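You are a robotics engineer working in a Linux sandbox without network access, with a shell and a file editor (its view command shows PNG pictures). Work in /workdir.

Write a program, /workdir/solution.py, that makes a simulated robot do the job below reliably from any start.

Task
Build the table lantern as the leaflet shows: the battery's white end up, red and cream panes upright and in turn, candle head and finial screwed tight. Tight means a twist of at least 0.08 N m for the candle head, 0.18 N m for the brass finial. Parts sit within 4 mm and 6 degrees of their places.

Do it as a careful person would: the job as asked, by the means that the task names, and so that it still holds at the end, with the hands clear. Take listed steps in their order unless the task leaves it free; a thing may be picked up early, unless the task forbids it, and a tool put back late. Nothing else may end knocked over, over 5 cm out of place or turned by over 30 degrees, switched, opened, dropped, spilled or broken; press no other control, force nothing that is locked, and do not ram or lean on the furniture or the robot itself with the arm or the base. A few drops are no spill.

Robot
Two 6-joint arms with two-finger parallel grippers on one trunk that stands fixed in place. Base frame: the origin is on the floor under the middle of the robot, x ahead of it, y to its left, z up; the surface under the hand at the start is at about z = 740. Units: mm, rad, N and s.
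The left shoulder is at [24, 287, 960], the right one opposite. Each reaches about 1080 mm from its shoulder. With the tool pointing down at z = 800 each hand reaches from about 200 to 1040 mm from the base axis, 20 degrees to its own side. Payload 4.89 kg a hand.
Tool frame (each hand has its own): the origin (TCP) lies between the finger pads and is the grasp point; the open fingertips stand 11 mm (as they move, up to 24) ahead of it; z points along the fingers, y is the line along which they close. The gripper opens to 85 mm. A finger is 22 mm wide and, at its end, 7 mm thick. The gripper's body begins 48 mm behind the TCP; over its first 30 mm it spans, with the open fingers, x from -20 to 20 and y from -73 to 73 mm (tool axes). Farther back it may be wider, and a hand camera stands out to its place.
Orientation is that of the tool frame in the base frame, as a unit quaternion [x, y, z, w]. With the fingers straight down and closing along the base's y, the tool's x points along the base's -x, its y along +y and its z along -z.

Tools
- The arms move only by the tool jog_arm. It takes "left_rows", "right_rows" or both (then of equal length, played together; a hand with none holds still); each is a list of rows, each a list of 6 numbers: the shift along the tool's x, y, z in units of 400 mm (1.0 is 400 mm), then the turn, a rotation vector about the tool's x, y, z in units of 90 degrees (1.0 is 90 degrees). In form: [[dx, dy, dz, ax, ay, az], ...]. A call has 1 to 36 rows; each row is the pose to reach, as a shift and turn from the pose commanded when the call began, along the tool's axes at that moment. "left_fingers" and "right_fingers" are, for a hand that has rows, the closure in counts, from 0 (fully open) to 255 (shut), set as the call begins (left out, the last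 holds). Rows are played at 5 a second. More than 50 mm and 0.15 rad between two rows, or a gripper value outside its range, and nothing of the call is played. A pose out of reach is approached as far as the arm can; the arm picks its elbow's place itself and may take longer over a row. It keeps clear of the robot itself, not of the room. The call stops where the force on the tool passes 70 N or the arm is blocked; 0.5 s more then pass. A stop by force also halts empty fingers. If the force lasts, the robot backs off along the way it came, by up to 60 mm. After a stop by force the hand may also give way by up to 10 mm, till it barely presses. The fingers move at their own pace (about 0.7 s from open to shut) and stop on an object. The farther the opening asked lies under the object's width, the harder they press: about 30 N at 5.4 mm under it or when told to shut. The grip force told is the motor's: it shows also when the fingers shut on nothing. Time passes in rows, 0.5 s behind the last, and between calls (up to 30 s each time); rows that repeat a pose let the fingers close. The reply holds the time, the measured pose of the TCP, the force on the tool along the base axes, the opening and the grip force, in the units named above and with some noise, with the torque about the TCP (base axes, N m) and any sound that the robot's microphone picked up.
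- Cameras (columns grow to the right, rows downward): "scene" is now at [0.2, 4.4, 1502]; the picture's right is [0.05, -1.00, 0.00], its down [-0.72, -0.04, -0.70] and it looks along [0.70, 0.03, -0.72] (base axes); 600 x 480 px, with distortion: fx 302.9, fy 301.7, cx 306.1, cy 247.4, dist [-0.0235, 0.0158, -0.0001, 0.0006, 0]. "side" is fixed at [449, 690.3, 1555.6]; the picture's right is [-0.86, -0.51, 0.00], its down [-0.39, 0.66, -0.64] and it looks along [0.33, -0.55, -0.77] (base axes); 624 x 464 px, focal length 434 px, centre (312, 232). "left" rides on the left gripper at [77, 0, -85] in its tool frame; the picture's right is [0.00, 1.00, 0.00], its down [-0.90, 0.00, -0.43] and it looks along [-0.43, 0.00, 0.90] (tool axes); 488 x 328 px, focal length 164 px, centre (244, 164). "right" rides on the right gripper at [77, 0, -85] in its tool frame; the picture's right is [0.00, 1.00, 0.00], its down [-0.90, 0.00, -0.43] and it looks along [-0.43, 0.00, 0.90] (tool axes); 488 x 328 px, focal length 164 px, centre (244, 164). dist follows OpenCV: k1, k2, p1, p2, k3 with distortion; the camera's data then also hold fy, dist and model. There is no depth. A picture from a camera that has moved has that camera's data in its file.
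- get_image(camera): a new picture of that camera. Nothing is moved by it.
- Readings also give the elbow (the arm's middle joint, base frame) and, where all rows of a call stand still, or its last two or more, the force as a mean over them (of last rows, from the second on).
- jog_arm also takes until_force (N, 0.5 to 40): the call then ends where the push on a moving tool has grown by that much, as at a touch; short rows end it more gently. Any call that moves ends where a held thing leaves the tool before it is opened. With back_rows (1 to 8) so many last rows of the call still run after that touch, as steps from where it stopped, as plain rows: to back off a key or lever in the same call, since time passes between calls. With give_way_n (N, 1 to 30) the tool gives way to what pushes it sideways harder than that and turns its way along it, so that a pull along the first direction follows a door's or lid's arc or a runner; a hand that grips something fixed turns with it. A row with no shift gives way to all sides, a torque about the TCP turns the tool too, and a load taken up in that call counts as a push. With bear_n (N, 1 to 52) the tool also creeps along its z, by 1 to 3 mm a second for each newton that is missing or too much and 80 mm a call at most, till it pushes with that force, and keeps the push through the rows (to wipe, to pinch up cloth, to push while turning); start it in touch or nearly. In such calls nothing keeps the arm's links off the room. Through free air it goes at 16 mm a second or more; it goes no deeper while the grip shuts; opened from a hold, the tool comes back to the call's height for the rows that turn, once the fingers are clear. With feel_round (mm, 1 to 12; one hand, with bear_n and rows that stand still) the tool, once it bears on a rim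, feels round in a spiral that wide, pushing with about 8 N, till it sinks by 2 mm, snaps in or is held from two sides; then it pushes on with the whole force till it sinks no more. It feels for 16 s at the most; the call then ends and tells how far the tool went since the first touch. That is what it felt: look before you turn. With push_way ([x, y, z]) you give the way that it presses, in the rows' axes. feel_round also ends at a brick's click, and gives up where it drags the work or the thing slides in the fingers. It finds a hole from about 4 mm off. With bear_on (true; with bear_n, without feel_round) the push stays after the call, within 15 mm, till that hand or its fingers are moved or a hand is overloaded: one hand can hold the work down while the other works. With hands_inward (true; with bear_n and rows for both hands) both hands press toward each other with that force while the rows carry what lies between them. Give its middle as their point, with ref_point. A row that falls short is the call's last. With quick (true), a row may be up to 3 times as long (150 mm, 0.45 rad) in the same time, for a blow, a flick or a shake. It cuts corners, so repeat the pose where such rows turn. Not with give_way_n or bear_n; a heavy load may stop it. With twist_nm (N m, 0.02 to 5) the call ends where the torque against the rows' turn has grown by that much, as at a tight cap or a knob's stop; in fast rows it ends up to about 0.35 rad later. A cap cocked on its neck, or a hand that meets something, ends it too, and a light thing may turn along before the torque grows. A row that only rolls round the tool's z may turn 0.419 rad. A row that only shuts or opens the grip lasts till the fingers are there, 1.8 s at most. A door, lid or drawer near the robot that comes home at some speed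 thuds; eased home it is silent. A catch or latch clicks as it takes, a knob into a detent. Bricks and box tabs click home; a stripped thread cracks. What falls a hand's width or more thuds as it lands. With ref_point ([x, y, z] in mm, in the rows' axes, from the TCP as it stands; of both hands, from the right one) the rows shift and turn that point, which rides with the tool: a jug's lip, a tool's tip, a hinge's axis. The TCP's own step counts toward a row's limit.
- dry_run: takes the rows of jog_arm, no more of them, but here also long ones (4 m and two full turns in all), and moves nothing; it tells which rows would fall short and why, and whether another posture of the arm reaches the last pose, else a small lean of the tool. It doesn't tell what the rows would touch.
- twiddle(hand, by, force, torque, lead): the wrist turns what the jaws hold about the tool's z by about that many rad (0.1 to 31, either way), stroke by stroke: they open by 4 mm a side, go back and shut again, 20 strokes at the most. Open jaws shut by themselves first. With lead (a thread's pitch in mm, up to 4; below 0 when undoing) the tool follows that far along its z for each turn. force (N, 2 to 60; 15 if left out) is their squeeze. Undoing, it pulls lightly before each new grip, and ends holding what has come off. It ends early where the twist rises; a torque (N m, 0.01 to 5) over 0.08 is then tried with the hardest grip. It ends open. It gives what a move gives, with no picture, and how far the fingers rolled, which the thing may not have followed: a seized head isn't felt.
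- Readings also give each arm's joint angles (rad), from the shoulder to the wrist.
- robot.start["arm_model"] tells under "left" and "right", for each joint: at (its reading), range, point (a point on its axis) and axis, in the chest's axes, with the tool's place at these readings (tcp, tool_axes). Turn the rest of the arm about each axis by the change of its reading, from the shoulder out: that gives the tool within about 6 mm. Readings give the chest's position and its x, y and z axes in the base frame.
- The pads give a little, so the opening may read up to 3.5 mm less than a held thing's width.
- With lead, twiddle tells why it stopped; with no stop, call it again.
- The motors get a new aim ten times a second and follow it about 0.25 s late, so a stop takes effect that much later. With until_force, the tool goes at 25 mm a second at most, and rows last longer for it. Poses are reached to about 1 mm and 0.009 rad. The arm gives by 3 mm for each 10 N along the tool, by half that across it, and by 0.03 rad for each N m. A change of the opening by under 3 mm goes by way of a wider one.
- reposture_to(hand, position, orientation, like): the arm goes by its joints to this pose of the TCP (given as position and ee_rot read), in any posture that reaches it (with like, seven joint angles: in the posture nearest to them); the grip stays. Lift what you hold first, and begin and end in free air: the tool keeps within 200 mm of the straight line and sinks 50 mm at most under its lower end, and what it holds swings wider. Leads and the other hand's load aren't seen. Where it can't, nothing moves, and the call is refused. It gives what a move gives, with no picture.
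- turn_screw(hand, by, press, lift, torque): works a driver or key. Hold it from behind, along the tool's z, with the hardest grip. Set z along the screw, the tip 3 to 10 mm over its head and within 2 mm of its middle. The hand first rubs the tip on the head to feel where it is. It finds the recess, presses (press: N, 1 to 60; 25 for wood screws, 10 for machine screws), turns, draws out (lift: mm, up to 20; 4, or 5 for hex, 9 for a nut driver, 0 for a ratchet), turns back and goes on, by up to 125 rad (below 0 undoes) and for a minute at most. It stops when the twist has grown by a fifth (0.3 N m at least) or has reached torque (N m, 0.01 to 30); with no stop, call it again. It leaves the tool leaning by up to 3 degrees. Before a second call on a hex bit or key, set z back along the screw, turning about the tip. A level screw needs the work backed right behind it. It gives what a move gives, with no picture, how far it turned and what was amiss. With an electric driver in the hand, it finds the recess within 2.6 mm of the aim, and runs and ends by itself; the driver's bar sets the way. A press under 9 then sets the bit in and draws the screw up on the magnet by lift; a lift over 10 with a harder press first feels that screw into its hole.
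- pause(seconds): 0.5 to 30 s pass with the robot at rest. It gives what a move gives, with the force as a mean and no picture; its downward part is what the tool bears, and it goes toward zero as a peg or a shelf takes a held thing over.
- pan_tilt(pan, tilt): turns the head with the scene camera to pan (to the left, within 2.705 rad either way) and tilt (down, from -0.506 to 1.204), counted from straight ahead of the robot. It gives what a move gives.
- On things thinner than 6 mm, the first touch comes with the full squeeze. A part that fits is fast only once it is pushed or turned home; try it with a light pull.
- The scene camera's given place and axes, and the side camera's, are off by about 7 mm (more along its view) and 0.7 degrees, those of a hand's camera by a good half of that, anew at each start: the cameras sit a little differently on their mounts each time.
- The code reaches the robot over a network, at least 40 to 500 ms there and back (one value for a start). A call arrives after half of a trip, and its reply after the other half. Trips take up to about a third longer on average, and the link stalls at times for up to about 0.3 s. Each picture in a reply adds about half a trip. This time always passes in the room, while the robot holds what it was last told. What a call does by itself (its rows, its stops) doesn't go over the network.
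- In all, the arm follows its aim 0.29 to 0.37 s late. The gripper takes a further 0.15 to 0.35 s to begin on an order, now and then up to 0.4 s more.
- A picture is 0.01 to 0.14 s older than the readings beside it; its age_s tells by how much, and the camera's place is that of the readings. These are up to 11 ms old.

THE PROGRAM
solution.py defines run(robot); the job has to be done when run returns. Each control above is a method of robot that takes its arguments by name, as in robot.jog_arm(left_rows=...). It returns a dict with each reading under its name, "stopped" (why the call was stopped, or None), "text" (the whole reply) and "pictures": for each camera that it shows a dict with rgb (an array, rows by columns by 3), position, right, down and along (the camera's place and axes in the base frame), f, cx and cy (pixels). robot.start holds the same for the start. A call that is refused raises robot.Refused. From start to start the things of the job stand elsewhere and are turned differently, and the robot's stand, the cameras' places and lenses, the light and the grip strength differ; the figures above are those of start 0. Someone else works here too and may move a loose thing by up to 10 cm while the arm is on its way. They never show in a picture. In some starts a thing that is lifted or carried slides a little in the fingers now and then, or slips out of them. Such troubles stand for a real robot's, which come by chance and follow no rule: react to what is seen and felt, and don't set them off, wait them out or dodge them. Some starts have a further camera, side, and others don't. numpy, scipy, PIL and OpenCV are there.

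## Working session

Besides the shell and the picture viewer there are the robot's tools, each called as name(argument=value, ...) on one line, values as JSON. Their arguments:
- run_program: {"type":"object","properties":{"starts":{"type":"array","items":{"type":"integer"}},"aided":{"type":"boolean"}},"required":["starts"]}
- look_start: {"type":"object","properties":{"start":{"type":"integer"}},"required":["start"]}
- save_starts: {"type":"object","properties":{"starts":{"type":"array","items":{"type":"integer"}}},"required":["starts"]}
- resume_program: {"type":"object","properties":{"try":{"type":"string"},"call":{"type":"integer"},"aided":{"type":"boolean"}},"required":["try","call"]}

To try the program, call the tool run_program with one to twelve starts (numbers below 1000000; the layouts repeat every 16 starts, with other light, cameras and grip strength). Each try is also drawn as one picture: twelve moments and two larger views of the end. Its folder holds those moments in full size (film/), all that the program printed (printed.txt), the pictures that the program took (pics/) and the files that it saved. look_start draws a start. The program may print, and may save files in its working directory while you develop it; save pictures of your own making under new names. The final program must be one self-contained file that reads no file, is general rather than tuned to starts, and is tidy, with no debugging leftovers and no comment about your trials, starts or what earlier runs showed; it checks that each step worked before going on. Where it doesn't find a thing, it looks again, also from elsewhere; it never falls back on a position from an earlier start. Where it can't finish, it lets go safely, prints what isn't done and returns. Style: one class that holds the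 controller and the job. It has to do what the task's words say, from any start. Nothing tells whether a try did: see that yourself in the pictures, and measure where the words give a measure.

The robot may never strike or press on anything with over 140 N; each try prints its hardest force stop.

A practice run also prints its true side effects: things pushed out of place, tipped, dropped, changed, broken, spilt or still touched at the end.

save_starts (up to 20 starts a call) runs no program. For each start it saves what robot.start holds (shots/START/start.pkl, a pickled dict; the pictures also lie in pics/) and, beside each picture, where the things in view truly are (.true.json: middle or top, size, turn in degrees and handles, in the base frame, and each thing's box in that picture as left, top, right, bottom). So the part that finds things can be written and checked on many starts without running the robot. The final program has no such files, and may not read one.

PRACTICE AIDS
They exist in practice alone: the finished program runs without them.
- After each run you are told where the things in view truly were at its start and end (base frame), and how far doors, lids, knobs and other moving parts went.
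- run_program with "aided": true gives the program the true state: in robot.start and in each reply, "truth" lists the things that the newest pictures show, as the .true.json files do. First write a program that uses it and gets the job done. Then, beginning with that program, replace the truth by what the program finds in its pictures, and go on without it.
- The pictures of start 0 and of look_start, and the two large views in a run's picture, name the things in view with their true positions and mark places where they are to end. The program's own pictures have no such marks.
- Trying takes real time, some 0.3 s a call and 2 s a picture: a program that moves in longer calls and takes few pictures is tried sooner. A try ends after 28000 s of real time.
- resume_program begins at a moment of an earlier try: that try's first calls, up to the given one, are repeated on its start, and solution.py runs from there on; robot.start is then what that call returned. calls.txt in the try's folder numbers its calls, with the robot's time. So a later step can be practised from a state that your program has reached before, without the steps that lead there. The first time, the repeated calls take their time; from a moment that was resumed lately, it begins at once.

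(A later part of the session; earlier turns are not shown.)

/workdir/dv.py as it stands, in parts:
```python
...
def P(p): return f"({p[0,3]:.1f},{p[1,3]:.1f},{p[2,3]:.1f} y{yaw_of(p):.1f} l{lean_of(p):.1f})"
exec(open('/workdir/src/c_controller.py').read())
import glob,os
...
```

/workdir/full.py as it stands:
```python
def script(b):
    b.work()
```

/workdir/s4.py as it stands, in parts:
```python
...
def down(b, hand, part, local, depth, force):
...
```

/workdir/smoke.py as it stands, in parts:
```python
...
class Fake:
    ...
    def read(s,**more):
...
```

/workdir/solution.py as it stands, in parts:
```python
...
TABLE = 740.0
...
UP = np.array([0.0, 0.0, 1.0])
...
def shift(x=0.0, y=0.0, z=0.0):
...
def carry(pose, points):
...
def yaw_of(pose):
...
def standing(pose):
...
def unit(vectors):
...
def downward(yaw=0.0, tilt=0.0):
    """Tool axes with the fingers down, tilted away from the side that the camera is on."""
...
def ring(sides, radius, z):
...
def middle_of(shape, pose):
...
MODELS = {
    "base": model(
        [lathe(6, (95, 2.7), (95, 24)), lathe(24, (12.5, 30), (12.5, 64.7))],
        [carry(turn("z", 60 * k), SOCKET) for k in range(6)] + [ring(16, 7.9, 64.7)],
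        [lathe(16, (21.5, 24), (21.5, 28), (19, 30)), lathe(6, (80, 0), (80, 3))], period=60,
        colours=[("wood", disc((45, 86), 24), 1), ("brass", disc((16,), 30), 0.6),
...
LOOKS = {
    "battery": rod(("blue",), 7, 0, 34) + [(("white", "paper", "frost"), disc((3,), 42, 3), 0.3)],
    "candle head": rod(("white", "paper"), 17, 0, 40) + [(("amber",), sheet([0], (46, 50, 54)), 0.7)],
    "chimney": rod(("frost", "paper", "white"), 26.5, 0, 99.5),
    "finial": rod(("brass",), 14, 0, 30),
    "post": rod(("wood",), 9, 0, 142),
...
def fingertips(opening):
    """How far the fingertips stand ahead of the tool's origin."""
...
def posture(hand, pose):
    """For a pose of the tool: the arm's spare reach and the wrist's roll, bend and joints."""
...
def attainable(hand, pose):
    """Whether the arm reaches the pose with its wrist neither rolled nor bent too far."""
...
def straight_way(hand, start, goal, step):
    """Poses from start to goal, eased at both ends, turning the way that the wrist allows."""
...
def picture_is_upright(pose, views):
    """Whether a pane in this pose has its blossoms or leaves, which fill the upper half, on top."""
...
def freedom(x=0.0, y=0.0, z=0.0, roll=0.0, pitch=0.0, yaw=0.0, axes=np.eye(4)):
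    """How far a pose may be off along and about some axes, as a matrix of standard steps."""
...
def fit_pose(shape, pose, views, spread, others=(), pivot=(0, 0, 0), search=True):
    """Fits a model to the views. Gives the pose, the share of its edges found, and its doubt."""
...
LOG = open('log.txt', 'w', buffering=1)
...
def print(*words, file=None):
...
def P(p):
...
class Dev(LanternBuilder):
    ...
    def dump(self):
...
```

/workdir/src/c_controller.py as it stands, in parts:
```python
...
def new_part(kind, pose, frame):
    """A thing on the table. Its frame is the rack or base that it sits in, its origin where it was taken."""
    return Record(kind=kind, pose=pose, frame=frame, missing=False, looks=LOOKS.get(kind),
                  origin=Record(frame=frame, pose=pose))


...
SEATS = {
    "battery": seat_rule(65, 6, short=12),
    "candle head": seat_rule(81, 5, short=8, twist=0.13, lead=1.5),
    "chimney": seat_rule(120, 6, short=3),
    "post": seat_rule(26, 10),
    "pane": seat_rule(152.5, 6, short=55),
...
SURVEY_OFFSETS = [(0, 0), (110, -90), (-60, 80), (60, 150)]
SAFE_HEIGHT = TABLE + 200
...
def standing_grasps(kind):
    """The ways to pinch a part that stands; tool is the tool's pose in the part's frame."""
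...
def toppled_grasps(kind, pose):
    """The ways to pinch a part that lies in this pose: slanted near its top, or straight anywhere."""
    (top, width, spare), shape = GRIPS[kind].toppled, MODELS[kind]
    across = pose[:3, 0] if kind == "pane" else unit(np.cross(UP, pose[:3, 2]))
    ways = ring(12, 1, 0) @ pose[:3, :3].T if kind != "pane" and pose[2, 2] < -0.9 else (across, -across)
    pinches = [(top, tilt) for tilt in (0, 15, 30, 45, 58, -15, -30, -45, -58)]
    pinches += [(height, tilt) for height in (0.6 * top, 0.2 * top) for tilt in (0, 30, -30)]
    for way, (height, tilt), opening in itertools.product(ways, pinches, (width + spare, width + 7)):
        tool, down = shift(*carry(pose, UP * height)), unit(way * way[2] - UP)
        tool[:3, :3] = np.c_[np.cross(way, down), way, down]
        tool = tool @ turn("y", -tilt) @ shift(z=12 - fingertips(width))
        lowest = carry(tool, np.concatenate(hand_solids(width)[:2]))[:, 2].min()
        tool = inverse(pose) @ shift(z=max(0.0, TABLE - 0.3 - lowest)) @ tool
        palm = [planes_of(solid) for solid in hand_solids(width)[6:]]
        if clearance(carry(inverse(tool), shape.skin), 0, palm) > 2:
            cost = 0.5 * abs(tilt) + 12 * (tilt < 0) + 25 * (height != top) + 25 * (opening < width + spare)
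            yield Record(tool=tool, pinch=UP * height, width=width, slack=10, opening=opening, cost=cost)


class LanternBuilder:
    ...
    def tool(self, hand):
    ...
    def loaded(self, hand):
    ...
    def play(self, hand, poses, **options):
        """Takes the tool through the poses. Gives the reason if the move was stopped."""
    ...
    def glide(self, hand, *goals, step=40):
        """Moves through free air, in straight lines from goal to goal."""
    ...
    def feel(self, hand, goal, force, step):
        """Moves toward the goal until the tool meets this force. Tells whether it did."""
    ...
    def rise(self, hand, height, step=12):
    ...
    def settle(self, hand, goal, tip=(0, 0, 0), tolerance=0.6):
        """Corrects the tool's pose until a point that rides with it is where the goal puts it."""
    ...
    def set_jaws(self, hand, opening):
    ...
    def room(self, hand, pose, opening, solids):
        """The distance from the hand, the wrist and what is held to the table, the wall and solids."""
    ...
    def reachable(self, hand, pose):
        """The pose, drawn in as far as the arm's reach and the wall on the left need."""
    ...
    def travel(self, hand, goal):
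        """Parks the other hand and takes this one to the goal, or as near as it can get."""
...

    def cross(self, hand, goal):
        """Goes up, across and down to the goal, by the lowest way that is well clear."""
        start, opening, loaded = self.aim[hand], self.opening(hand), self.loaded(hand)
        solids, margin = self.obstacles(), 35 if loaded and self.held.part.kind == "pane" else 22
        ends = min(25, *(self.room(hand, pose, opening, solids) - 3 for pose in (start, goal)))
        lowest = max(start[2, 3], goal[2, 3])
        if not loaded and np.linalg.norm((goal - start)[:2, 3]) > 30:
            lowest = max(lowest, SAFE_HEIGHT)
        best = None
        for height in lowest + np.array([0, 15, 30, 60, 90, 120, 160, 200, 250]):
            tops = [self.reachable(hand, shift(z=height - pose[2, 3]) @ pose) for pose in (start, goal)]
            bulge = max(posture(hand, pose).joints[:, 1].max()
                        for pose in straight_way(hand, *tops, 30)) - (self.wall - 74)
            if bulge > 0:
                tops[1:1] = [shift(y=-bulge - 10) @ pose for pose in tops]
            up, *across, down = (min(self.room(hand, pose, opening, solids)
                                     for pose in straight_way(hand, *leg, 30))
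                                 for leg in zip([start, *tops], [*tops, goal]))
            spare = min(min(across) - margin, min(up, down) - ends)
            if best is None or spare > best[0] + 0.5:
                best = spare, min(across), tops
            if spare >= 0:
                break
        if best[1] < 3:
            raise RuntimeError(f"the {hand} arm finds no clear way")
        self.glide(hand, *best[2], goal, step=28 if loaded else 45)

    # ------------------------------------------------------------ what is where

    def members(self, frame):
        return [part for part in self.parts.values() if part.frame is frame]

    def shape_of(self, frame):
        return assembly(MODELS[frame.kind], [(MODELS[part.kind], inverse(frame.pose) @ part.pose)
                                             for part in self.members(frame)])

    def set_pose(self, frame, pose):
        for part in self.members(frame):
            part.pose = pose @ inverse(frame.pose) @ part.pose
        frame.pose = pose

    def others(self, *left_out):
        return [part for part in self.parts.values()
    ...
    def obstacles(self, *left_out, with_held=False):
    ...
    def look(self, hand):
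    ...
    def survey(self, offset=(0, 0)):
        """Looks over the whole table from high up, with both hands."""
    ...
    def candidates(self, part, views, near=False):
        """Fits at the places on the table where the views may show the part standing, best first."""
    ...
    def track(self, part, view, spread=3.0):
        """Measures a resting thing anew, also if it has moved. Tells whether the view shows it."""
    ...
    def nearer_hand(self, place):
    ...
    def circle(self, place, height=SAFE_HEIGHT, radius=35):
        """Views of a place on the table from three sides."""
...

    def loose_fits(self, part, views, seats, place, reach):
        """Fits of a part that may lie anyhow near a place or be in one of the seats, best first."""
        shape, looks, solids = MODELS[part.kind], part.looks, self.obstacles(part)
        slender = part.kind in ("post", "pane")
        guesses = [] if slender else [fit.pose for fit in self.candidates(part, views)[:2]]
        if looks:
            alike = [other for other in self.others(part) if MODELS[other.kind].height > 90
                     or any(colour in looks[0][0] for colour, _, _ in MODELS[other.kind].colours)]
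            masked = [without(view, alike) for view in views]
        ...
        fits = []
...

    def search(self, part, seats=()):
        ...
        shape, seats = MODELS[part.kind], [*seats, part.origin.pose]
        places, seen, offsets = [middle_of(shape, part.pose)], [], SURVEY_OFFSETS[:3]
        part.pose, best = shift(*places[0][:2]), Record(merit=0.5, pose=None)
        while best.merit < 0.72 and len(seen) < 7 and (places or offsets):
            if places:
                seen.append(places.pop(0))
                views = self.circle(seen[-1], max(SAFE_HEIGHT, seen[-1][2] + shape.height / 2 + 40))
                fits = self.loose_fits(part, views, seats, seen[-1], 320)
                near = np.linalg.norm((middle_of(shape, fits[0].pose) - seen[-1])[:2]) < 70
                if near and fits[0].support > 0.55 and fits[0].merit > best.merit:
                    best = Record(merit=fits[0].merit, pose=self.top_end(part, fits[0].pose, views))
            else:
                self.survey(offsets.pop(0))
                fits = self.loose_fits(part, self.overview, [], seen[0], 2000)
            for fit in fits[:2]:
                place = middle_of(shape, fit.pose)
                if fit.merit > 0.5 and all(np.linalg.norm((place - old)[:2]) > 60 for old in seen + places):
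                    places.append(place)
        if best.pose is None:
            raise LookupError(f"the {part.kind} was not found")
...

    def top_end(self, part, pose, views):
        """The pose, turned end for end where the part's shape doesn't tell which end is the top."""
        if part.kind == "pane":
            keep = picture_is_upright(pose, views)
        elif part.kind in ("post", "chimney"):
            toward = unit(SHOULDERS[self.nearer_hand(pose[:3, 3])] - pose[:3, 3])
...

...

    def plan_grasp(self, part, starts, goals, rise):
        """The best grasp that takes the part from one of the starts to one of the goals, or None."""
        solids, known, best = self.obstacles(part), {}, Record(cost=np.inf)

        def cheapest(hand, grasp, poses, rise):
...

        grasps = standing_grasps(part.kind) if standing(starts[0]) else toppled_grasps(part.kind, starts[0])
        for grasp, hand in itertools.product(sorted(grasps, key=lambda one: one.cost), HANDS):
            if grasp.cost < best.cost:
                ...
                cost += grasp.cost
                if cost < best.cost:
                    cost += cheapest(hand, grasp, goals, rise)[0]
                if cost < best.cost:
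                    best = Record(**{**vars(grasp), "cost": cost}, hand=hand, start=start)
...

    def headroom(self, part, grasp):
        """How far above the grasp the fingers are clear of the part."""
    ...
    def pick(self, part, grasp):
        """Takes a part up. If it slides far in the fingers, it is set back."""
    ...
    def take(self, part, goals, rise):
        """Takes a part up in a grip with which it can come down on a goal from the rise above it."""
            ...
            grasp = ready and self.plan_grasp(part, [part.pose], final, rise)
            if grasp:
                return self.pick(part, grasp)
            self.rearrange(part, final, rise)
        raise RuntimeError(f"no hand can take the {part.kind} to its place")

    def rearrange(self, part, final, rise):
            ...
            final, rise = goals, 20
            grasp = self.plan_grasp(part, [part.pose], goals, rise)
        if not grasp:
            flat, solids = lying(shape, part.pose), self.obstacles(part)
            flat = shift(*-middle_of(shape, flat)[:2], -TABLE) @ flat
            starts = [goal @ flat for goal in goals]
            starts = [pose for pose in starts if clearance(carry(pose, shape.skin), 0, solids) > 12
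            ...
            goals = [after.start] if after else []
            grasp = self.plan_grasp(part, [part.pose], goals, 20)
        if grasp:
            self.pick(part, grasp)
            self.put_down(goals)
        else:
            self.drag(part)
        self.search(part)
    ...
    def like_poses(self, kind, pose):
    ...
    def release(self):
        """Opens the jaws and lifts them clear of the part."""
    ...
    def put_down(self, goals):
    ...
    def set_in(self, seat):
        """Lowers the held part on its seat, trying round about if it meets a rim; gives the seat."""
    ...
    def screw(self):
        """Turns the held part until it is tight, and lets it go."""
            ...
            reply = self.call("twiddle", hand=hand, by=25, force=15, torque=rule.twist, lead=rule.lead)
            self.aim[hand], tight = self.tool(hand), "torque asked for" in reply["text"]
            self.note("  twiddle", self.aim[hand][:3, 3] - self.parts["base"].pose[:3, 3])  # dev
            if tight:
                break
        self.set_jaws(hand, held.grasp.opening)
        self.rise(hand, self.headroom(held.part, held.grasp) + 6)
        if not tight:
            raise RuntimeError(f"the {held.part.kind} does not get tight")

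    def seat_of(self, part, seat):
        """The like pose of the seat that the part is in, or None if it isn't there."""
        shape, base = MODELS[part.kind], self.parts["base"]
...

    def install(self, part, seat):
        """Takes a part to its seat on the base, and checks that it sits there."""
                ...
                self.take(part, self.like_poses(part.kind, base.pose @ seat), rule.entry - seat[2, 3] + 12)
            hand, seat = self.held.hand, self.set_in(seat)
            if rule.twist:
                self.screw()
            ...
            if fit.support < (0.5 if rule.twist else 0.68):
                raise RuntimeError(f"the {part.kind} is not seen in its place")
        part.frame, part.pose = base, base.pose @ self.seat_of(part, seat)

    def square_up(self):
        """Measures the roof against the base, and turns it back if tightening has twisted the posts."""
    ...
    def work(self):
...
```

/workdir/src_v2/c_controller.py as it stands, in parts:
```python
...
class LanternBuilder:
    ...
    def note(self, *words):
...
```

```bash
cd /workdir; cp -r src src_v8; python3 - <<'E'
p='src/c_controller.py'; s=open(p).read()
def rep(a,b):
    global s
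    assert s.count(a)==1,(s.count(a),a)
    s=s.replace(a,b)
rep('''    ways = ring(12, 1, 0) @ pose[:3, :3].T if kind != "pane" and pose[2, 2] < -0.9 else (across, -across)
''','''    ways = ring(12, 1, 0) @ pose[:3, :3].T if kind != "pane" and abs(pose[2, 2]) > 0.9 else (across, -across)
''')
rep('''            tops = [self.reachable(hand, shift(z=height - pose[2, 3]) @ pose) for pose in (start, goal)]
            bulge = max(posture(hand, pose).joints[:, 1].max()
                        for pose in straight_way(hand, *tops, 30)) - (self.wall - 74)
            if bulge > 0:
                tops[1:1] = [shift(y=-bulge - 10) @ pose for pose in tops]
''','''            tops = [self.reachable(hand, shift(z=height - pose[2, 3]) @ pose) for pose in (start, goal)]
            tops[1:1] = self.detour(hand, tops)
''')
rep('''    def cross(self, hand, goal):
''','''    def detour(self, hand, ends):
        """Poses to pass between two ends if the straight way strains the arm or comes near the wall."""
        stances = [posture(hand, pose) for pose in straight_way(hand, *ends, 30)]
        if any(stance.bend > 53 or stance.spare < -15 for stance in stances):
            return [self.reachable(hand, shift(*pose[:3, 3]) @ downward(yaw_of(pose))) for pose in ends]
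        bulge = max(stance.joints[:, 1].max() for stance in stances) - (self.wall - 74)
        return [shift(y=-bulge - 10) @ pose for pose in ends] if bulge > 0 else []

    def cross(self, hand, goal):
''')
rep('''        self.glide(hand, *best[2], goal, step=28 if loaded else 45)
''','''        self.glide(hand, *best[2], goal, step=28 if loaded else 45)

    def skim(self, place):
        """Carries the held part toward a place low over the table, as far as that way is well clear."""
        held, hand, solids = self.held, self.held.hand, self.obstacles()
        lift = TABLE + self.headroom(held.part, held.grasp) - held.part.pose[2, 3]
        first, way = shift(z=max(lift, 0)) @ self.aim[hand], (place - held.part.pose[:3, 3]) * (1, 1, 0)

        def clear(pose):
            return attainable(hand, pose) and all(
                self.room(hand, shift(z=height) @ pose, held.width, solids) > 20 for height in (0, 70, 140))

        poses = [shift(*unit(way) * length) @ first for length in np.arange(0, np.linalg.norm(way), 15)]
        poses = list(itertools.takewhile(clear, poses))
        if len(poses) > 2:
            self.glide(hand, first, poses[-1], step=16)
''')
rep('''    def loose_fits(self, part, views, seats, place, reach):
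        """Fits of a part that may lie anyhow near a place or be in one of the seats, best first."""
        shape, looks, solids = MODELS[part.kind], part.looks, self.obstacles(part)
        slender = part.kind in ("post", "pane")
        guesses = [] if slender else [fit.pose for fit in self.candidates(part, views)[:2]]
''','''    def loose_fits(self, part, views, seats, hint, reach):
        """Fits of a part that may lie anyhow near a hinted pose or be in one of the seats, best first."""
        shape, looks, solids = MODELS[part.kind], part.looks, self.obstacles(part)
        slender, place = part.kind in ("post", "pane"), middle_of(shape, hint)
        guesses = [hint] + ([] if slender else [fit.pose for fit in self.candidates(part, views)[:2]])
''')
rep('''        places, seen, offsets = [middle_of(shape, part.pose)], [], SURVEY_OFFSETS[:3]
        part.pose, best = shift(*places[0][:2]), Record(merit=0.5, pose=None)
        while best.merit < 0.72 and len(seen) < 7 and (places or offsets):
            if places:
                seen.append(places.pop(0))
                views = self.circle(seen[-1], max(SAFE_HEIGHT, seen[-1][2] + shape.height / 2 + 40))
                fits = self.loose_fits(part, views, seats, seen[-1], 320)
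                near = np.linalg.norm((middle_of(shape, fits[0].pose) - seen[-1])[:2]) < 70
                if near and fits[0].support > 0.55 and fits[0].merit > best.merit:
                    best = Record(merit=fits[0].merit, pose=self.top_end(part, fits[0].pose, views))
            else:
                self.survey(offsets.pop(0))
                fits = self.loose_fits(part, self.overview, [], seen[0], 2000)
            for fit in fits[:2]:
                place = middle_of(shape, fit.pose)
                if fit.merit > 0.5 and all(np.linalg.norm((place - old)[:2]) > 60 for old in seen + places):
                    places.append(place)
''','''        hints, tried, offsets = [part.pose], [], SURVEY_OFFSETS[:3]
        part.pose, best = shift(*part.pose[:2, 3]), Record(merit=0.5, pose=None)

        def gap(one, other):
            return np.linalg.norm((middle_of(shape, one) - middle_of(shape, other))[:2])

        while best.merit < 0.72 and len(tried) < 7 and (hints or offsets):
            if hints:
                tried.append(hints.pop(0))
                place = middle_of(shape, tried[-1])
                views = self.circle(place, max(SAFE_HEIGHT, place[2] + shape.height / 2 + 40))
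                fits = self.loose_fits(part, views, seats, tried[-1], 320)
                if gap(fits[0].pose, tried[-1]) < 70 and fits[0].support > 0.55 and fits[0].merit > best.merit:
                    best = Record(merit=fits[0].merit, pose=self.top_end(part, fits[0].pose, views))
            else:
                self.survey(offsets.pop(0))
                fits = self.loose_fits(part, self.overview, [], tried[0], 2000)
            for fit in fits[:2]:
                if fit.merit > 0.5 + 0.3 * sum(gap(fit.pose, old) < 60 for old in tried + hints):
                    hints.append(fit.pose)
''')
rep('''            keep = picture_is_upright(pose, views)
''','''            keep = pose[2, 2] > 0 if abs(pose[2, 2]) > 0.9 else picture_is_upright(pose, views)
''')
rep('''    def plan_grasp(self, part, starts, goals, rise):
        """The best grasp that takes the part from one of the starts to one of the goals, or None."""
        solids, known, best = self.obstacles(part), {}, Record(cost=np.inf)
''','''    def plan_grasp(self, part, starts, goals, rise, anyhow=False, yielding=None):
        """The best grasp that takes the part from one of the starts to one of the goals, or None.

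        With anyhow, a part that stands is pinched like one that lies. The fingers may nudge what
        stands in a yielding rack.
        """
        solids, known, best = self.obstacles(yielding or part), {}, Record(cost=np.inf)
''')
rep('''        grasps = standing_grasps(part.kind) if standing(starts[0]) else toppled_grasps(part.kind, starts[0])
''','''        stands = standing(starts[0]) and not anyhow
        grasps = standing_grasps(part.kind) if stands else toppled_grasps(part.kind, starts[0])
''')
rep('''                if cost < best.cost:
                    best = Record(**{**vars(grasp), "cost": cost}, hand=hand, start=start)
''','''                if cost < best.cost and all(self.room(hand, shift(z=height) @ start @ grasp.tool, grasp.opening,
                                                      solids) > 0 for height in range(30, 220, 30)):
                    best = Record(**{**vars(grasp), "cost": cost}, hand=hand, start=start)
''')
rep('''            if grasp:
                return self.pick(part, grasp)
''','''            if not grasp and part.kind == "pane" and part.frame:
                grasp = self.plan_grasp(part, [part.pose], final, rise, yielding=part.frame)
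            if grasp:
                return self.pick(part, grasp)
''')
rep('''            grasp = self.plan_grasp(part, [part.pose], goals, rise)
        if not grasp:
''','''            grasp = self.plan_grasp(part, [part.pose], goals, rise)
            if not grasp and standing(part.pose):
                grasp = self.plan_grasp(part, [part.pose], goals, rise, anyhow=True)
        if not grasp:
''')
rep('''            grasp = self.plan_grasp(part, [part.pose], goals, 20)
        if grasp:
            self.pick(part, grasp)
            self.put_down(goals)
        else:
''','''            grasp = self.plan_grasp(part, [part.pose], goals, 20, anyhow=True)
        if grasp:
            self.pick(part, grasp)
            self.put_down(goals)
        elif standing(part.pose):
            raise LookupError(f"no hand can take the {part.kind} as it stands")
        else:
''')
rep('''    def seat_of(self, part, seat):
''','''    def press_home(self, pane):
        """Presses on a pane that was let go above its seat, and feels whether it has gone down."""
        top = carry(pane.pose, UP * MODELS["pane"].height)
        hand, pose = self.nearer_hand(top), shift(*top + UP * fingertips(0))
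        pose = pose @ downward(posture(hand, pose @ downward()).heading)
        self.travel(hand, shift(z=65) @ pose)
        self.set_jaws(hand, 0)
        self.settle(hand, shift(z=50) @ pose)
        self.feel(hand, pose, 8, 3)
        short = self.tool(hand)[2, 3] - pose[2, 3]
        self.note("  pressed home", short, self.readings[hand + "_wrist_force"])  # dev
        self.rise(hand, 65 - short)
        if short > 3.5:
            pane.pose = shift(z=short) @ pane.pose
            raise RuntimeError("the pane sticks above its seat")

    def seat_of(self, part, seat):
''')
rep('''            hand, seat = self.held.hand, self.set_in(seat)
''','''                self.skim(base.pose[:3, 3])
            hand, seat = self.held.hand, self.set_in(seat)
            short = part.pose[2, 3] - TABLE - seat[2, 3]
''')
rep('''                raise RuntimeError(f"the {part.kind} is not seen in its place")
''','''                raise RuntimeError(f"the {part.kind} is not seen in its place")
            if part.kind == "pane" and short > 3.5:
                self.press_home(part)
''')
open(p,'w').write(s)
E
python3 build.py final; awk 'length>110{print FILENAME": "FNR": "length}' solution.py; python3 -m pyflakes solution.py 2>&1 | head
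```

```text
solution.py: 1411: 111
solution.py: 1533: 112
python3.13: No module named pyflakes
```

```bash
cd /workdir; python3 - <<'E'
p='src/c_controller.py'; s=open(p).read()
def rep(a,b):
    global s
    assert s.count(a)==1,(s.count(a),a)
    s=s.replace(a,b)
rep('''                if gap(fits[0].pose, tried[-1]) < 70 and fits[0].support > 0.55 and fits[0].merit > best.merit:
                    best = Record(merit=fits[0].merit, pose=self.top_end(part, fits[0].pose, views))
''','''                fit = fits[0]
                if gap(fit.pose, tried[-1]) < 70 and fit.support > 0.55 and fit.merit > best.merit:
                    best = Record(merit=fit.merit, pose=self.top_end(part, fit.pose, views))
''')
rep('''                if cost < best.cost and all(self.room(hand, shift(z=height) @ start @ grasp.tool, grasp.opening,
                                                      solids) > 0 for height in range(30, 220, 30)):
''','''                if cost < best.cost and open_above(hand, grasp, start):
''')
rep('''        stands = standing(starts[0]) and not anyhow
''','''        def open_above(hand, grasp, pose):
            return all(self.room(hand, shift(z=height) @ pose @ grasp.tool, grasp.opening, solids) > 0
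                       for height in range(30, 220, 30))

        stands = standing(starts[0]) and not anyhow
''')
open(p,'w').write(s)
E
cat > s11.py <<'E'
class Dropper(Dev):
    doomed = False

    def skim(self, place):
        name = self.name(self.held.part)
        self.doomed = name in self.victims
        self.victims.discard(name)
        self.low = True
        Dev.skim(self, place)
        self.low = False

    def glide(self, hand, *goals, step=40):
        if not (self.doomed and self.loaded(hand) and len(goals) >= 2):
            return Dev.glide(self, hand, *goals, step=step)
        self.doomed = False
        poses = [self.aim[hand]]
        for goal in goals:
            poses += straight_way(hand, poses[-1], goal, step)
        cut = int(self.rng.integers(2, min(len(poses) - 1, 9)))
        held, self.held = self.held, None
        self.play(hand, poses[1:cut])
        self.note("DROP", self.name(held.part), self.low, cut, len(poses), P(self.tool(hand) @ held.pose))
        self.play(hand, (poses[cut:] + poses[-1:] * 8)[:9], **{hand + "_fingers": int(255 * (1 - (held.width + 7) / 85.5))})
        self.set_pose(held.part, self.tool(hand) @ held.pose)
        raise RuntimeError(f"the {held.part.kind} was dropped on purpose")


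def run(robot):
    b = Dropper(robot)
    b.rng = np.random.default_rng(int(abs(robot.start["left_position"][0] * 10 + robot.start["right_position"][1] * 100)) + 5)
    b.victims = {"chimney", "battery", "candle head", "crown", f"pane {b.rng.integers(6)}", ("roof", "finial")[b.rng.integers(2)]}
    try:
        b.work()
        print('DONE', b.calls, 'cpu', round(time.process_time()))
    except Exception:
        print(traceback.format_exc(), file=LOG); print('FAILED', b.calls, traceback.format_exc().strip().split('\n')[-1])
    b.dump()
E
export OMP_NUM_THREADS=1 OPENBLAS_NUM_THREADS=1; python3 build.py final; awk 'length>110{print FILENAME": "FNR": "length}' solution.py; (python3 smoke.py 025_start30 > /tmp/smoke.txt 2>&1 &) ; timeout 500 python3 t24.py 030_start65 3 2>&1 | tail -40; cat /tmp/smoke.txt
```

```text
battery [680. 183.] axis [-1.   0.1] gap 14 ok ['pickl73', 'stand', 'pickl26'] 5.4
battery [774. 401.] axis [1.  0.3] gap 5 ok ['drag120', 'pickl5', 'lay', 'pickl18', 'stand', 'pickl26'] 32.5
battery [643. 176.] axis [ 1.  -0.3] gap 14 ok ['pickl67', 'lay', 'pickl21', 'stand', 'pickl26'] 6.7
battery [760. 121.] axis [ 1.  -0.2] gap 7 ok ['pickl30', 'lay', 'pickl20', 'stand', 'pickl26'] 5.6
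battery [752. 409.] axis [0.4 0.9] gap 12 ok ['pickl48', 'stand', 'pickl26'] 1.8
battery [727. 424.] axis [0.6 0.8] gap 5 ok ['drag120', 'pickl5', 'lay', 'pickl18', 'stand', 'pickl26'] 15.0
candle head [784. -14.] axis [ 0.7 -0.7] gap 5 ok ['pickr28', 'stand', 'pickl1'] 2.8
candle head [799.  13.] axis [0.7 0.7] gap 12 ok ['pickr64', 'lay', 'pickr20', 'stand', 'pickr0'] 4.8
candle head [876.  -8.] axis [-0.9 -0.4] gap 13 ok ['pickl17', 'lay', 'pickl18', 'stand', 'pickl1'] 4.8
candle head [736. 154.] axis [-0.1  1. ] gap 2 ok ['pickl44', 'lay', 'pickl20', 'stand', 'pickl2'] 8.6
candle head [799. 136.] axis [ 0.7 -0.7] gap 13 ok ['pickl160', 'stand', 'pickl0'] 2.7
candle head [796.  75.] axis [0.5 0.9] gap 12 ok ['pickl54', 'stand', 'pickl0'] 2.7
chimney [806.  16.] axis [1.  0.1] gap 2 ok ['pickl6', 'lay', 'pickr12', 'stand', 'pickr0'] 6.3
chimney [ 591. -174.] axis [-0.8  0.6] gap 8 ok ['pickr10', 'stand', 'pickr0'] 1.9
chimney [607. -81.] axis [ 0.4 -0.9] gap 14 ok ['pickr12', 'stand', 'pickr0'] 1.9
chimney [703. -76.] axis [-1.  -0.1] gap 7 ok ['pickr107', 'stand', 'pickr0'] 3.1
chimney [ 621. -102.] axis [-0.1 -1. ] gap 15 ok ['pickr11', 'stand', 'pickr0'] 2.0
chimney [ 595. -166.] axis [-0.9 -0.3] gap 13 ok ['pickr25', 'stand', 'pickr0'] 2.0
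post 3 [742. 118.] axis [ 0.9 -0.5] gap 0 ok ['drag40', 'pickl44', 'stand', 'pickr4'] 41.0
post 3 [788. 116.] axis [ 1.  -0.2] gap 2 ok ['pickl40', 'lay', 'pickr10', 'stand', 'pickl4'] 5.0
post 3 [725. 204.] axis [ 0.4 -0.9] gap 1 ok ['pickl92', 'lay', 'pickr11', 'stand', 'pickr6'] 6.2
post 3 [852.  96.] axis [-0.9  0.4] gap 9 ok ['pickl51', 'stand', 'pickr4'] 2.2
post 3 [660. 193.] axis [-1.  -0.1] gap 1 ok ['pickl56', 'lay', 'pickr12', 'stand', 'pickr5'] 7.2
post 3 [669. 166.] axis [0.9 0.4] gap 8 ok ['pickl43', 'stand', 'pickr4'] 1.8
pane 2 [804. -48.] axis [0.9 0.5] gap 11 ok ['pickl50', 'lay', 'pickr45'] 12.5
pane 2 [720. -91.] axis [0.9 0.3] gap 4 ok ['pickl92', 'lay', 'pickr45'] 11.3
pane 2 [696. -82.] axis [ 1.  -0.2] gap 1 ok ['pickl51', 'lay', 'pickr43'] 13.5
pane 2 [833. -56.] axis [-1. -0.] gap 15 ok ['pickr78', 'lay', 'pickr46'] 12.4
pane 2 [ 962. -177.] axis [-0.8  0.6] gap 1 ok ['drag80', 'pickr91'] 20.4
pane 2 [ 733. -261.] axis [-0.1 -1. ] gap 2 ok ['drag80', 'pickr71'] 28.9
finial [564. -11.] axis [ 0.9 -0.4] gap 14 ok ['drag40', 'pickr51', 'lay', 'pickr77', 'stand', 'pickr14'] 103.5
finial [593. 133.] axis [-0.7 -0.6] gap 7 ok ['drag80', 'pickl5', 'lay', 'pickl77', 'stand', 'pickl14'] 97.7
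the finial is not seen in its place; looking again
the finial is not where it was; looking again
the finial is not where it was; looking again
the finial is not where it was; looking again
the finial is not where it was; looking again
the finial is not where it was; looking again
the finial is not where it was; looking again
Not finished: the finial could not be handled. Not set in: 1 x finial.
```

```bash
cd /workdir; export OMP_NUM_THREADS=1 OPENBLAS_NUM_THREADS=1; python3 build.py full.py; timeout 560 python3 smoke.py 025_start30 2>&1 | head -3; grep -n "plan finial" -A16 /tmp/smoke025_start30/log.txt | head -24 | cut -c1-190; echo; grep -n "plan finial" -A22 runs/025_start30/log.txt | cut -c1-190
```

```text
the finial is not seen in its place; looking again
the finial is not where it was; looking again
the finial is not where it was; looking again
79:[83] plan finial 1 24 ('right', '(-0.0,-0.0,31.6 y15.0 l180.0)', '(699.7,-65.7,771.6 y15.0 l180.0)', 22)
80-[86]   poor finial (699.9,-65.5,740.0 y-0.0 l0.0) s0.73 n60
81-[86]   candidate finial 1.0 (699.7,-65.7,740.0 y-0.0 l0.0) s0.74 n59
82-[86]   candidate finial 0.38 (578.2,-131.6,740.0 y-0.0 l0.0) s0.20 n67
83-[86]   track finial (699.9,-65.5,740.0 y-0.0 l0.0) s0.73 n60 [0.18 0.2 ]
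84-[88]   poor finial (698.5,-66.6,740.0 y-0.0 l0.0) s0.77 n67
85-[88]   candidate finial 1.0 (698.5,-66.6,740.0 y-0.0 l0.0) s0.78 n67
86-[88]   candidate finial 0.51 (578.5,-122.3,740.0 y-0.0 l0.0) s0.21 n43
87-[88]   track finial (698.5,-66.6,740.0 y-0.0 l0.0) s0.77 n67 [-1.33 -1.07]
88-[92]   gripped 26.0 0 [0, 0, 0]
89-[94]   in hand -0.75 0.54 [0.4  0.58] pinch [-1.36 -0.11 -0.4 ] foot [-2.39 -0.11 -0.43] [ 0.   -3.03 -0.  ]
90-[97]   in hand 1.5 0.55 [0.51 0.56] pinch [-1.47 -0.2   1.14] foot [-2.5  -0.2   1.11] [ 0.   -3.04  0.  ]
91-[99]     < jog_arm torque asked for
92-[99]   put down (820.0,-170.0,730.6 y30.0 l0.0) [0, 0, 0]
93-[102]   poor finial (814.4,-165.1,740.0 y30.0 l0.0) s0.69 n66
94-[102]   candidate finial 1.0 (814.2,-165.0,740.0 y30.0 l0.0) s0.67 n66
95-[102]   candidate finial 0.58 (795.7,-238.0,740.0 y-0.0 l0.0) s0.22 n57
--
483:[570] plan finial 1 24 ('right', '(-0.0,0.0,31.6 y-15.0 l180.0)', '(814.4,-165.1,771.6 y15.0 l180.0)', 14)
484-[573]   poor finial (815.3,-163.8,740.0 y30.0 l0.0) s0.68 n59
485-[573]   candidate finial 1.0 (815.2,-163.8,740.0 y-0.0 l0.0) s0.69 n59
486-[573]   candidate finial 0.0 (785.9,-294.0,740.0 y30.0 l0.0) s0.00 n65
487-[573]   track finial (815.3,-163.8,740.0 y30.0 l0.0) s0.68 n59 [0.88 1.35]
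488-[575]   track finial (814.2,-164.6,740.0 y30.0 l0.0) s0.83 n66 [-1.05 -0.83]

67:[83] plan finial 1 24 ('right', '(-0.0,-0.0,31.6 y15.0 l180.0)', '(699.9,-65.7,771.6 y15.0 l180.0)', 17)
68-[86]   track finial (699.8,-65.5,740.0 y-0.0 l0.0) s0.73 n60 [-0.12  0.18]
69-[88]   track finial (698.6,-66.6,740.0 y-0.0 l0.0) s0.78 n67 [-1.25 -1.1 ]
70-[91]   gripped 26.7 37.6 [-0.4, 0.2, 0.2]
71-[93]   in hand -1.5 0.51 [0.35 0.6 ] pinch [-1.5  -0.09 -1.18] foot [-2.63 -0.1  -1.21] [ 0.   -3.34  0.  ]
72-[96]   in hand 0.75 0.56 [0.52 0.54] pinch [-1.64 -0.08 -0.62] foot [-2.78 -0.08 -0.66] [ 0.   -3.34  0.  ]
73-[98]     < jog_arm stopped in row 8 (right hand): touch
74-[98]   put down True (815.8,-163.3,741.6 y30.3 l0.4) [-0.7, -0.1, 1.0]
75-[101]   track finial (814.4,-165.1,740.0 y30.3 l0.0) s0.69 n66 [-1.21 -1.78]
76-[101] plan base 1 6 ('left', '(-0.0,0.0,60.1 y-0.0 l180.0)', '(839.8,105.1,800.1 y-3.5 l180.0)', 0)
77-[106]   track base (839.5,105.1,740.0 y-3.5 l0.0) s0.93 n153 [-0.3  0. ]
78-[108]   track base (839.8,105.1,740.0 y-3.7 l0.0) s0.88 n149 [ 0.36 -0.03]
79-[113]   gripped 24.7 37.9 [-0.6, 1.6, -0.2]
80-[115]   in hand -0.75 0.92 [0.82 0.85] pinch [-0.46 -0.06 -0.24] foot [-0.53 -0.09 -0.24] [ 0.04 -0.08  0.08]
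81-[117]   in hand 0.0 0.98 [0.88 0.88] pinch [-0.51 -0.17 -0.12] foot [-0.63 -0.16 -0.12] [-0.02 -0.14  0.06]
82-[119]     < jog_arm stopped in row 9 (left hand): touch
83-[119]   put down True (699.8,29.8,739.9 y-24.8 l0.1) [-0.6, -0.4, -4.6]
84-[122]   track base (699.2,29.9,740.0 y-24.8 l0.0) s0.91 n141 [-0.64  0.03]
85-[128]   track base (699.3,29.8,740.0 y-24.5 l0.0) s0.90 n140 [ 0.12 -0.07]
86-[130]   track base (699.1,30.3,740.0 y-24.7 l0.0) s0.81 n150 [-0.2   0.45]
87-[132]   track base (699.2,30.0,740.0 y-24.7 l0.0) s0.82 n153 [ 0.13 -0.23]
88-[134]   track base (699.0,30.2,740.0 y-24.6 l0.0) s0.83 n160 [-0.21  0.18]
89-[136]   track base (699.4,29.7,740.0 y-24.5 l0.0) s0.86 n166 [ 0.35 -0.53]
--
447:[580] plan finial 1 24 ('right', '(-0.0,0.0,31.6 y-15.0 l180.0)', '(814.4,-165.1,771.6 y15.3 l180.0)', 14)
448-[583]   track finial (815.3,-163.7,740.0 y30.3 l0.0) s0.67 n58 [0.89 1.34]
449-[585]   track finial (814.2,-164.6,740.0 y30.3 l0.0) s0.84 n67 [-1.08 -0.86]
450-[591]   gripped 26.8 38.3 [0.2, 0.0, 0.2]
451-[593]   in hand -1.5 0.66 [0.52 0.56] pinch [-0.03 -0.08 -1.44] foot [-0.03 -0.08 -1.44] [ 0. -0.  0.]
452-[596]   track base (699.8,30.7,740.0 y-32.9 l0.0) s0.91 n103 [-0.24  0.13]
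453-[596]   in hand 0.75 0.65 [0.58] pinch [-0.05 -0.17 -0.68] foot [-0.05 -0.17 -0.68] [ 0. -0. -0.]
454-[599]     < jog_arm stopped in row 8 (right hand): touch
455-[600]   track base (700.1,30.8,740.0 y-32.6 l0.0) s0.80 n97 [0.35 0.16]
456-[600]   in hand 0.0 0.63 [0.55] pinch [-0.14 -0.24 -0.78] foot [-0.14 -0.24 -0.78] [ 0. -0. -0.]
457-[600] DOWN finial 0 True [-0.22 -0.15 16.58] [-0.71  0.34  8.44]
458-[601]     < twiddle fingers rolled: 18.326 | strokes: 7
459-[601]   twiddle [  0.05  -0.03 241.5 ]
460-[602]     < twiddle fingers rolled: 15.708 | strokes: 6
461-[602]   twiddle [  0.95  -1.03 238.8 ]
462-[603]     < twiddle fingers rolled: 4.032 | strokes: 4 | stopped: the twist at the wrist rose to the torque asked for
463-[603]   twiddle [  0.45  -1.13 239.1 ]
464-[606]   track base (699.5,30.0,740.0 y-35.2 l0.0) s0.83 n178 [-0.63 -0.84]
465-[606] SEATED finial (699.4,29.8,946.6 y39.8 l0.1) s0.83 n66 [-0.09 -0.22  0.59]
466-[606] MARK finial t 1601.6
467-[616] SQUARE (699.2,29.7,740.0 y-33.3 l0.0) s0.83 n129 (699.7,30.5,900.0 y24.4 l0.0) s0.86 n328 (0.8,0.5,0.0 y-2.4 l0.0)
468-The lantern is built.
469-DONE 620 cpu 227
```

```bash
cd /workdir; sed -n 488,512p /tmp/smoke025_start30/log.txt | cut -c1-190
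```

```text
[575]   track finial (814.2,-164.6,740.0 y30.0 l0.0) s0.83 n66 [-1.05 -0.83]
[579]   gripped 26.0 0 [0, 0, 0]
[581]   in hand -1.5 0.68 [0.53 0.53] pinch [-0.03 -0.08 -1.47] foot [-0.03 -0.08 -1.47] [0. 0. 0.]
[584]   track base (699.8,30.7,740.0 y-32.9 l0.0) s0.91 n103 [-0.24  0.15]
[584]   in hand 0.0 0.67 [0.58] pinch [-0.03 -0.15 -1.37] foot [-0.04 -0.16 -1.37] [ 0. -0.  0.]
[586]     < jog_arm torque asked for
[587]   track base (700.1,30.9,740.0 y-32.6 l0.0) s0.81 n98 [0.33 0.18]
[587]   in hand 0.0 0.63 [0.56] pinch [-0.05 -0.24 -1.33] foot [-0.05 -0.24 -1.33] [ 0.01 -0.    0.  ]
[587] DOWN finial 0 True [ 0.   0.  16.5] [-0.75  0.31  8.82]
[588]     < twiddle torque asked for
[588]   twiddle [ -0.43  -0.06 236.2 ]
[591]   track base (699.8,30.7,740.0 y-32.9 l0.0) s0.67 n178 [-0.31 -0.17]
[591] SEATED finial (698.4,30.1,944.8 y42.1 l0.1) s0.48 n56 [-1.42 -0.56 -1.19]
the finial is not seen in its place; looking again
[591] MARK mishap 591 t 0
[604]   candidate finial 0.73 (576.8,-231.8,740.0 y-0.0 l0.0) s0.30 n114
[604]   candidate finial 0.39 (572.5,278.1,740.0 y-0.0 l0.0) s0.26 n115
[604]   candidate finial 0.28 (572.5,450.2,740.0 y-0.0 l0.0) s0.22 n125
[604]   candidate finial 0.49 (573.5,-286.2,740.0 y-0.0 l0.0) s0.31 n105
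[604]   candidate finial 0.34 (575.0,-66.3,740.0 y-0.0 l0.0) s0.23 n94
[604]   loose finial (699.7,30.2,945.2 y42.1 l0.8) s0.88 n162 0.11 False 0.86
[604]   loose finial (698.5,29.2,985.0 y-137.9 l173.3) s0.76 n94 0.05 False 0.66
[604]   loose finial (699.7,30.2,945.2 y-32.9 l0.8) s0.89 n160 0.08 True 0.95
[604]   loose finial (814.1,-164.6,740.0 y30.0 l0.3) s0.00 n87 0.0 True 0.1
[604] FOUND finial (699.7,30.2,945.2 y-32.9 l0.8) [699.45  30.14 962.67] 0.95 False
```

```bash
cd /workdir; for k in finial "candle head" crown roof chimney battery post; do echo "$k: $(grep -h "SEATED $k" runs/02[5-9]*/log.txt runs/03*/log.txt | grep -o ' s[01]\.[0-9]*' | sort | head -9 | tr -d '\n') of $(grep -h "SEATED $k" runs/02[5-9]*/log.txt runs/03*/log.txt | wc -l)"; done; grep -h "not seen in its place" runs/02[5-9]*/log.txt runs/03*/log.txt | sort | uniq -c;  grep -h "again" runs/02[6-9]*/log.txt runs/030*/log.txt | sort | uniq -c
```

```text
finial:  s0.79 s0.80 s0.81 s0.83 s0.83 s0.83 s0.86 s0.86 s0.87 of 34
candle head:  s0.71 s0.84 s0.87 s0.87 s0.88 s0.89 s0.89 s0.89 s0.89 of 39
crown:  s0.84 s0.90 s0.91 s0.94 s0.94 s0.94 s0.94 s0.95 s0.95 of 36
roof:  s0.91 s0.92 s0.92 s0.93 s0.94 s0.95 s0.95 s0.96 s0.96 of 36
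chimney:  s0.79 s0.80 s0.81 s0.81 s0.81 s0.81 s0.81 s0.82 s0.82 of 45
battery:  s0.76 s0.80 s0.82 s0.82 s0.82 s0.85 s0.85 s0.87 s0.87 of 46
post:  s0.76 s0.77 s0.78 s0.79 s0.81 s0.82 s0.82 s0.83 s0.83 of 267
      2 the pane is not seen in its place; looking again
     11 no hand can take the candle head as it lies; looking again
     82 no hand can take the pane as it lies; looking again
      6 no hand can take the post as it lies; looking again
      2 the battery slipped out of the fingers; looking again
      2 the candle head has moved; looking again
      9 the candle head was dropped on purpose; looking again
      1 the chimney has moved; looking again
      1 the crown does not go into its place; looking again
      2 the crown has moved; looking again
      1 the crown slipped out of the fingers; looking again
      5 the crown was dropped on purpose; looking again
      1 the fingers met something at the finial; looking again
     19 the fingers met something at the pane; looking again
      3 the finial has moved; looking again
      1 the finial slipped out of the fingers; looking again
      1 the finial was dropped on purpose; looking again
      6 the left arm does not follow; looking again
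      1 the pane does not go into its place; looking again
      3 the pane has moved; looking again
      2 the pane slipped out of the fingers; looking again
     22 the pane was dropped on purpose; looking again
     14 the pane was missed; looking again
      1 the post does not go into its place; looking again
      2 the post slid in the fingers and was set back; looking again
      2 the post slipped out of the fingers; looking again
     12 the post was dropped on purpose; looking again
      7 the post was missed; looking again
      1 the roof has moved; looking again
      6 the roof was dropped on purpose; looking again
      6 there is no room for the crown on the table; looking again
```

```bash
cd /workdir; python3 - <<'E'
p='src/c_controller.py'; s=open(p).read()
def rep(a,b):
    global s
    assert s.count(a)==1,(s.count(a),a)
    s=s.replace(a,b)
rep('''missing=False, looks=LOOKS.get(kind),
''','''missing=False, tight=False, looks=LOOKS.get(kind),
''')
rep('''            self.aim[hand], tight = self.tool(hand), "torque asked for" in reply["text"]
''','''            self.aim[hand], held.part.tight = self.tool(hand), "torque asked for" in reply["text"]
''')
rep('''            if tight:
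                break
''','''            if held.part.tight:
                break
''')
rep('''        if not tight:
''','''        if not held.part.tight:
''')
a=s.index('    def install(self, part, seat):'); b=s.index('    def square_up(self):')
s=s[:a]+'''    def check_seated(self, hand, part):
        """Checks that the hand's camera shows the part where it has just been set in."""
        base, screwed, view = self.parts["base"], bool(SEATS[part.kind].twist), self.look(hand)
        part.frame = base
        self.track(base, view, 5 if screwed else 2)
        part.frame, play = None, 1.5 if screwed else 0.7
        fit = fit_pose(MODELS[part.kind], part.pose, [view], freedom(play, play, 1, 0.3, 0.3, 1),
                       self.obstacles(part))
        self.note("SEATED", part.kind, fit, fit.pose[:3, 3] - part.pose[:3, 3])  # dev
        if fit.support < (0.5 if screwed else 0.68):
            raise RuntimeError(f"the {part.kind} is not seen in its place")

    def install(self, part, seat):
        """Takes a part to its seat on the base, unless it is there already."""
        base, rule = self.parts["base"], SEATS[part.kind]
        if self.held or self.seat_of(part, seat) is None or rule.twist and not part.tight:
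            if not self.held:
                self.take(part, self.like_poses(part.kind, base.pose @ seat), rule.entry - seat[2, 3] + 12)
                self.skim(base.pose[:3, 3])
            hand, seat = self.held.hand, self.set_in(seat)
            short = part.pose[2, 3] - TABLE - seat[2, 3]
            if rule.twist:
                self.screw()
            else:
                self.release()
            part.pose = base.pose @ seat
            self.check_seated(hand, part)
            if part.kind == "pane" and short > 3.5:
                self.press_home(part)
        part.frame, part.pose = base, base.pose @ self.seat_of(part, seat)

'''+s[b:]
open(p,'w').write(s)
E
export OMP_NUM_THREADS=1 OPENBLAS_NUM_THREADS=1; python3 build.py final; awk 'length>110{print FILENAME": "FNR": "length}' solution.py; timeout 560 python3 smoke.py 025_start30 2>&1 | head -3; python3 build.py s11.py
```

```text
The lantern is built.
```

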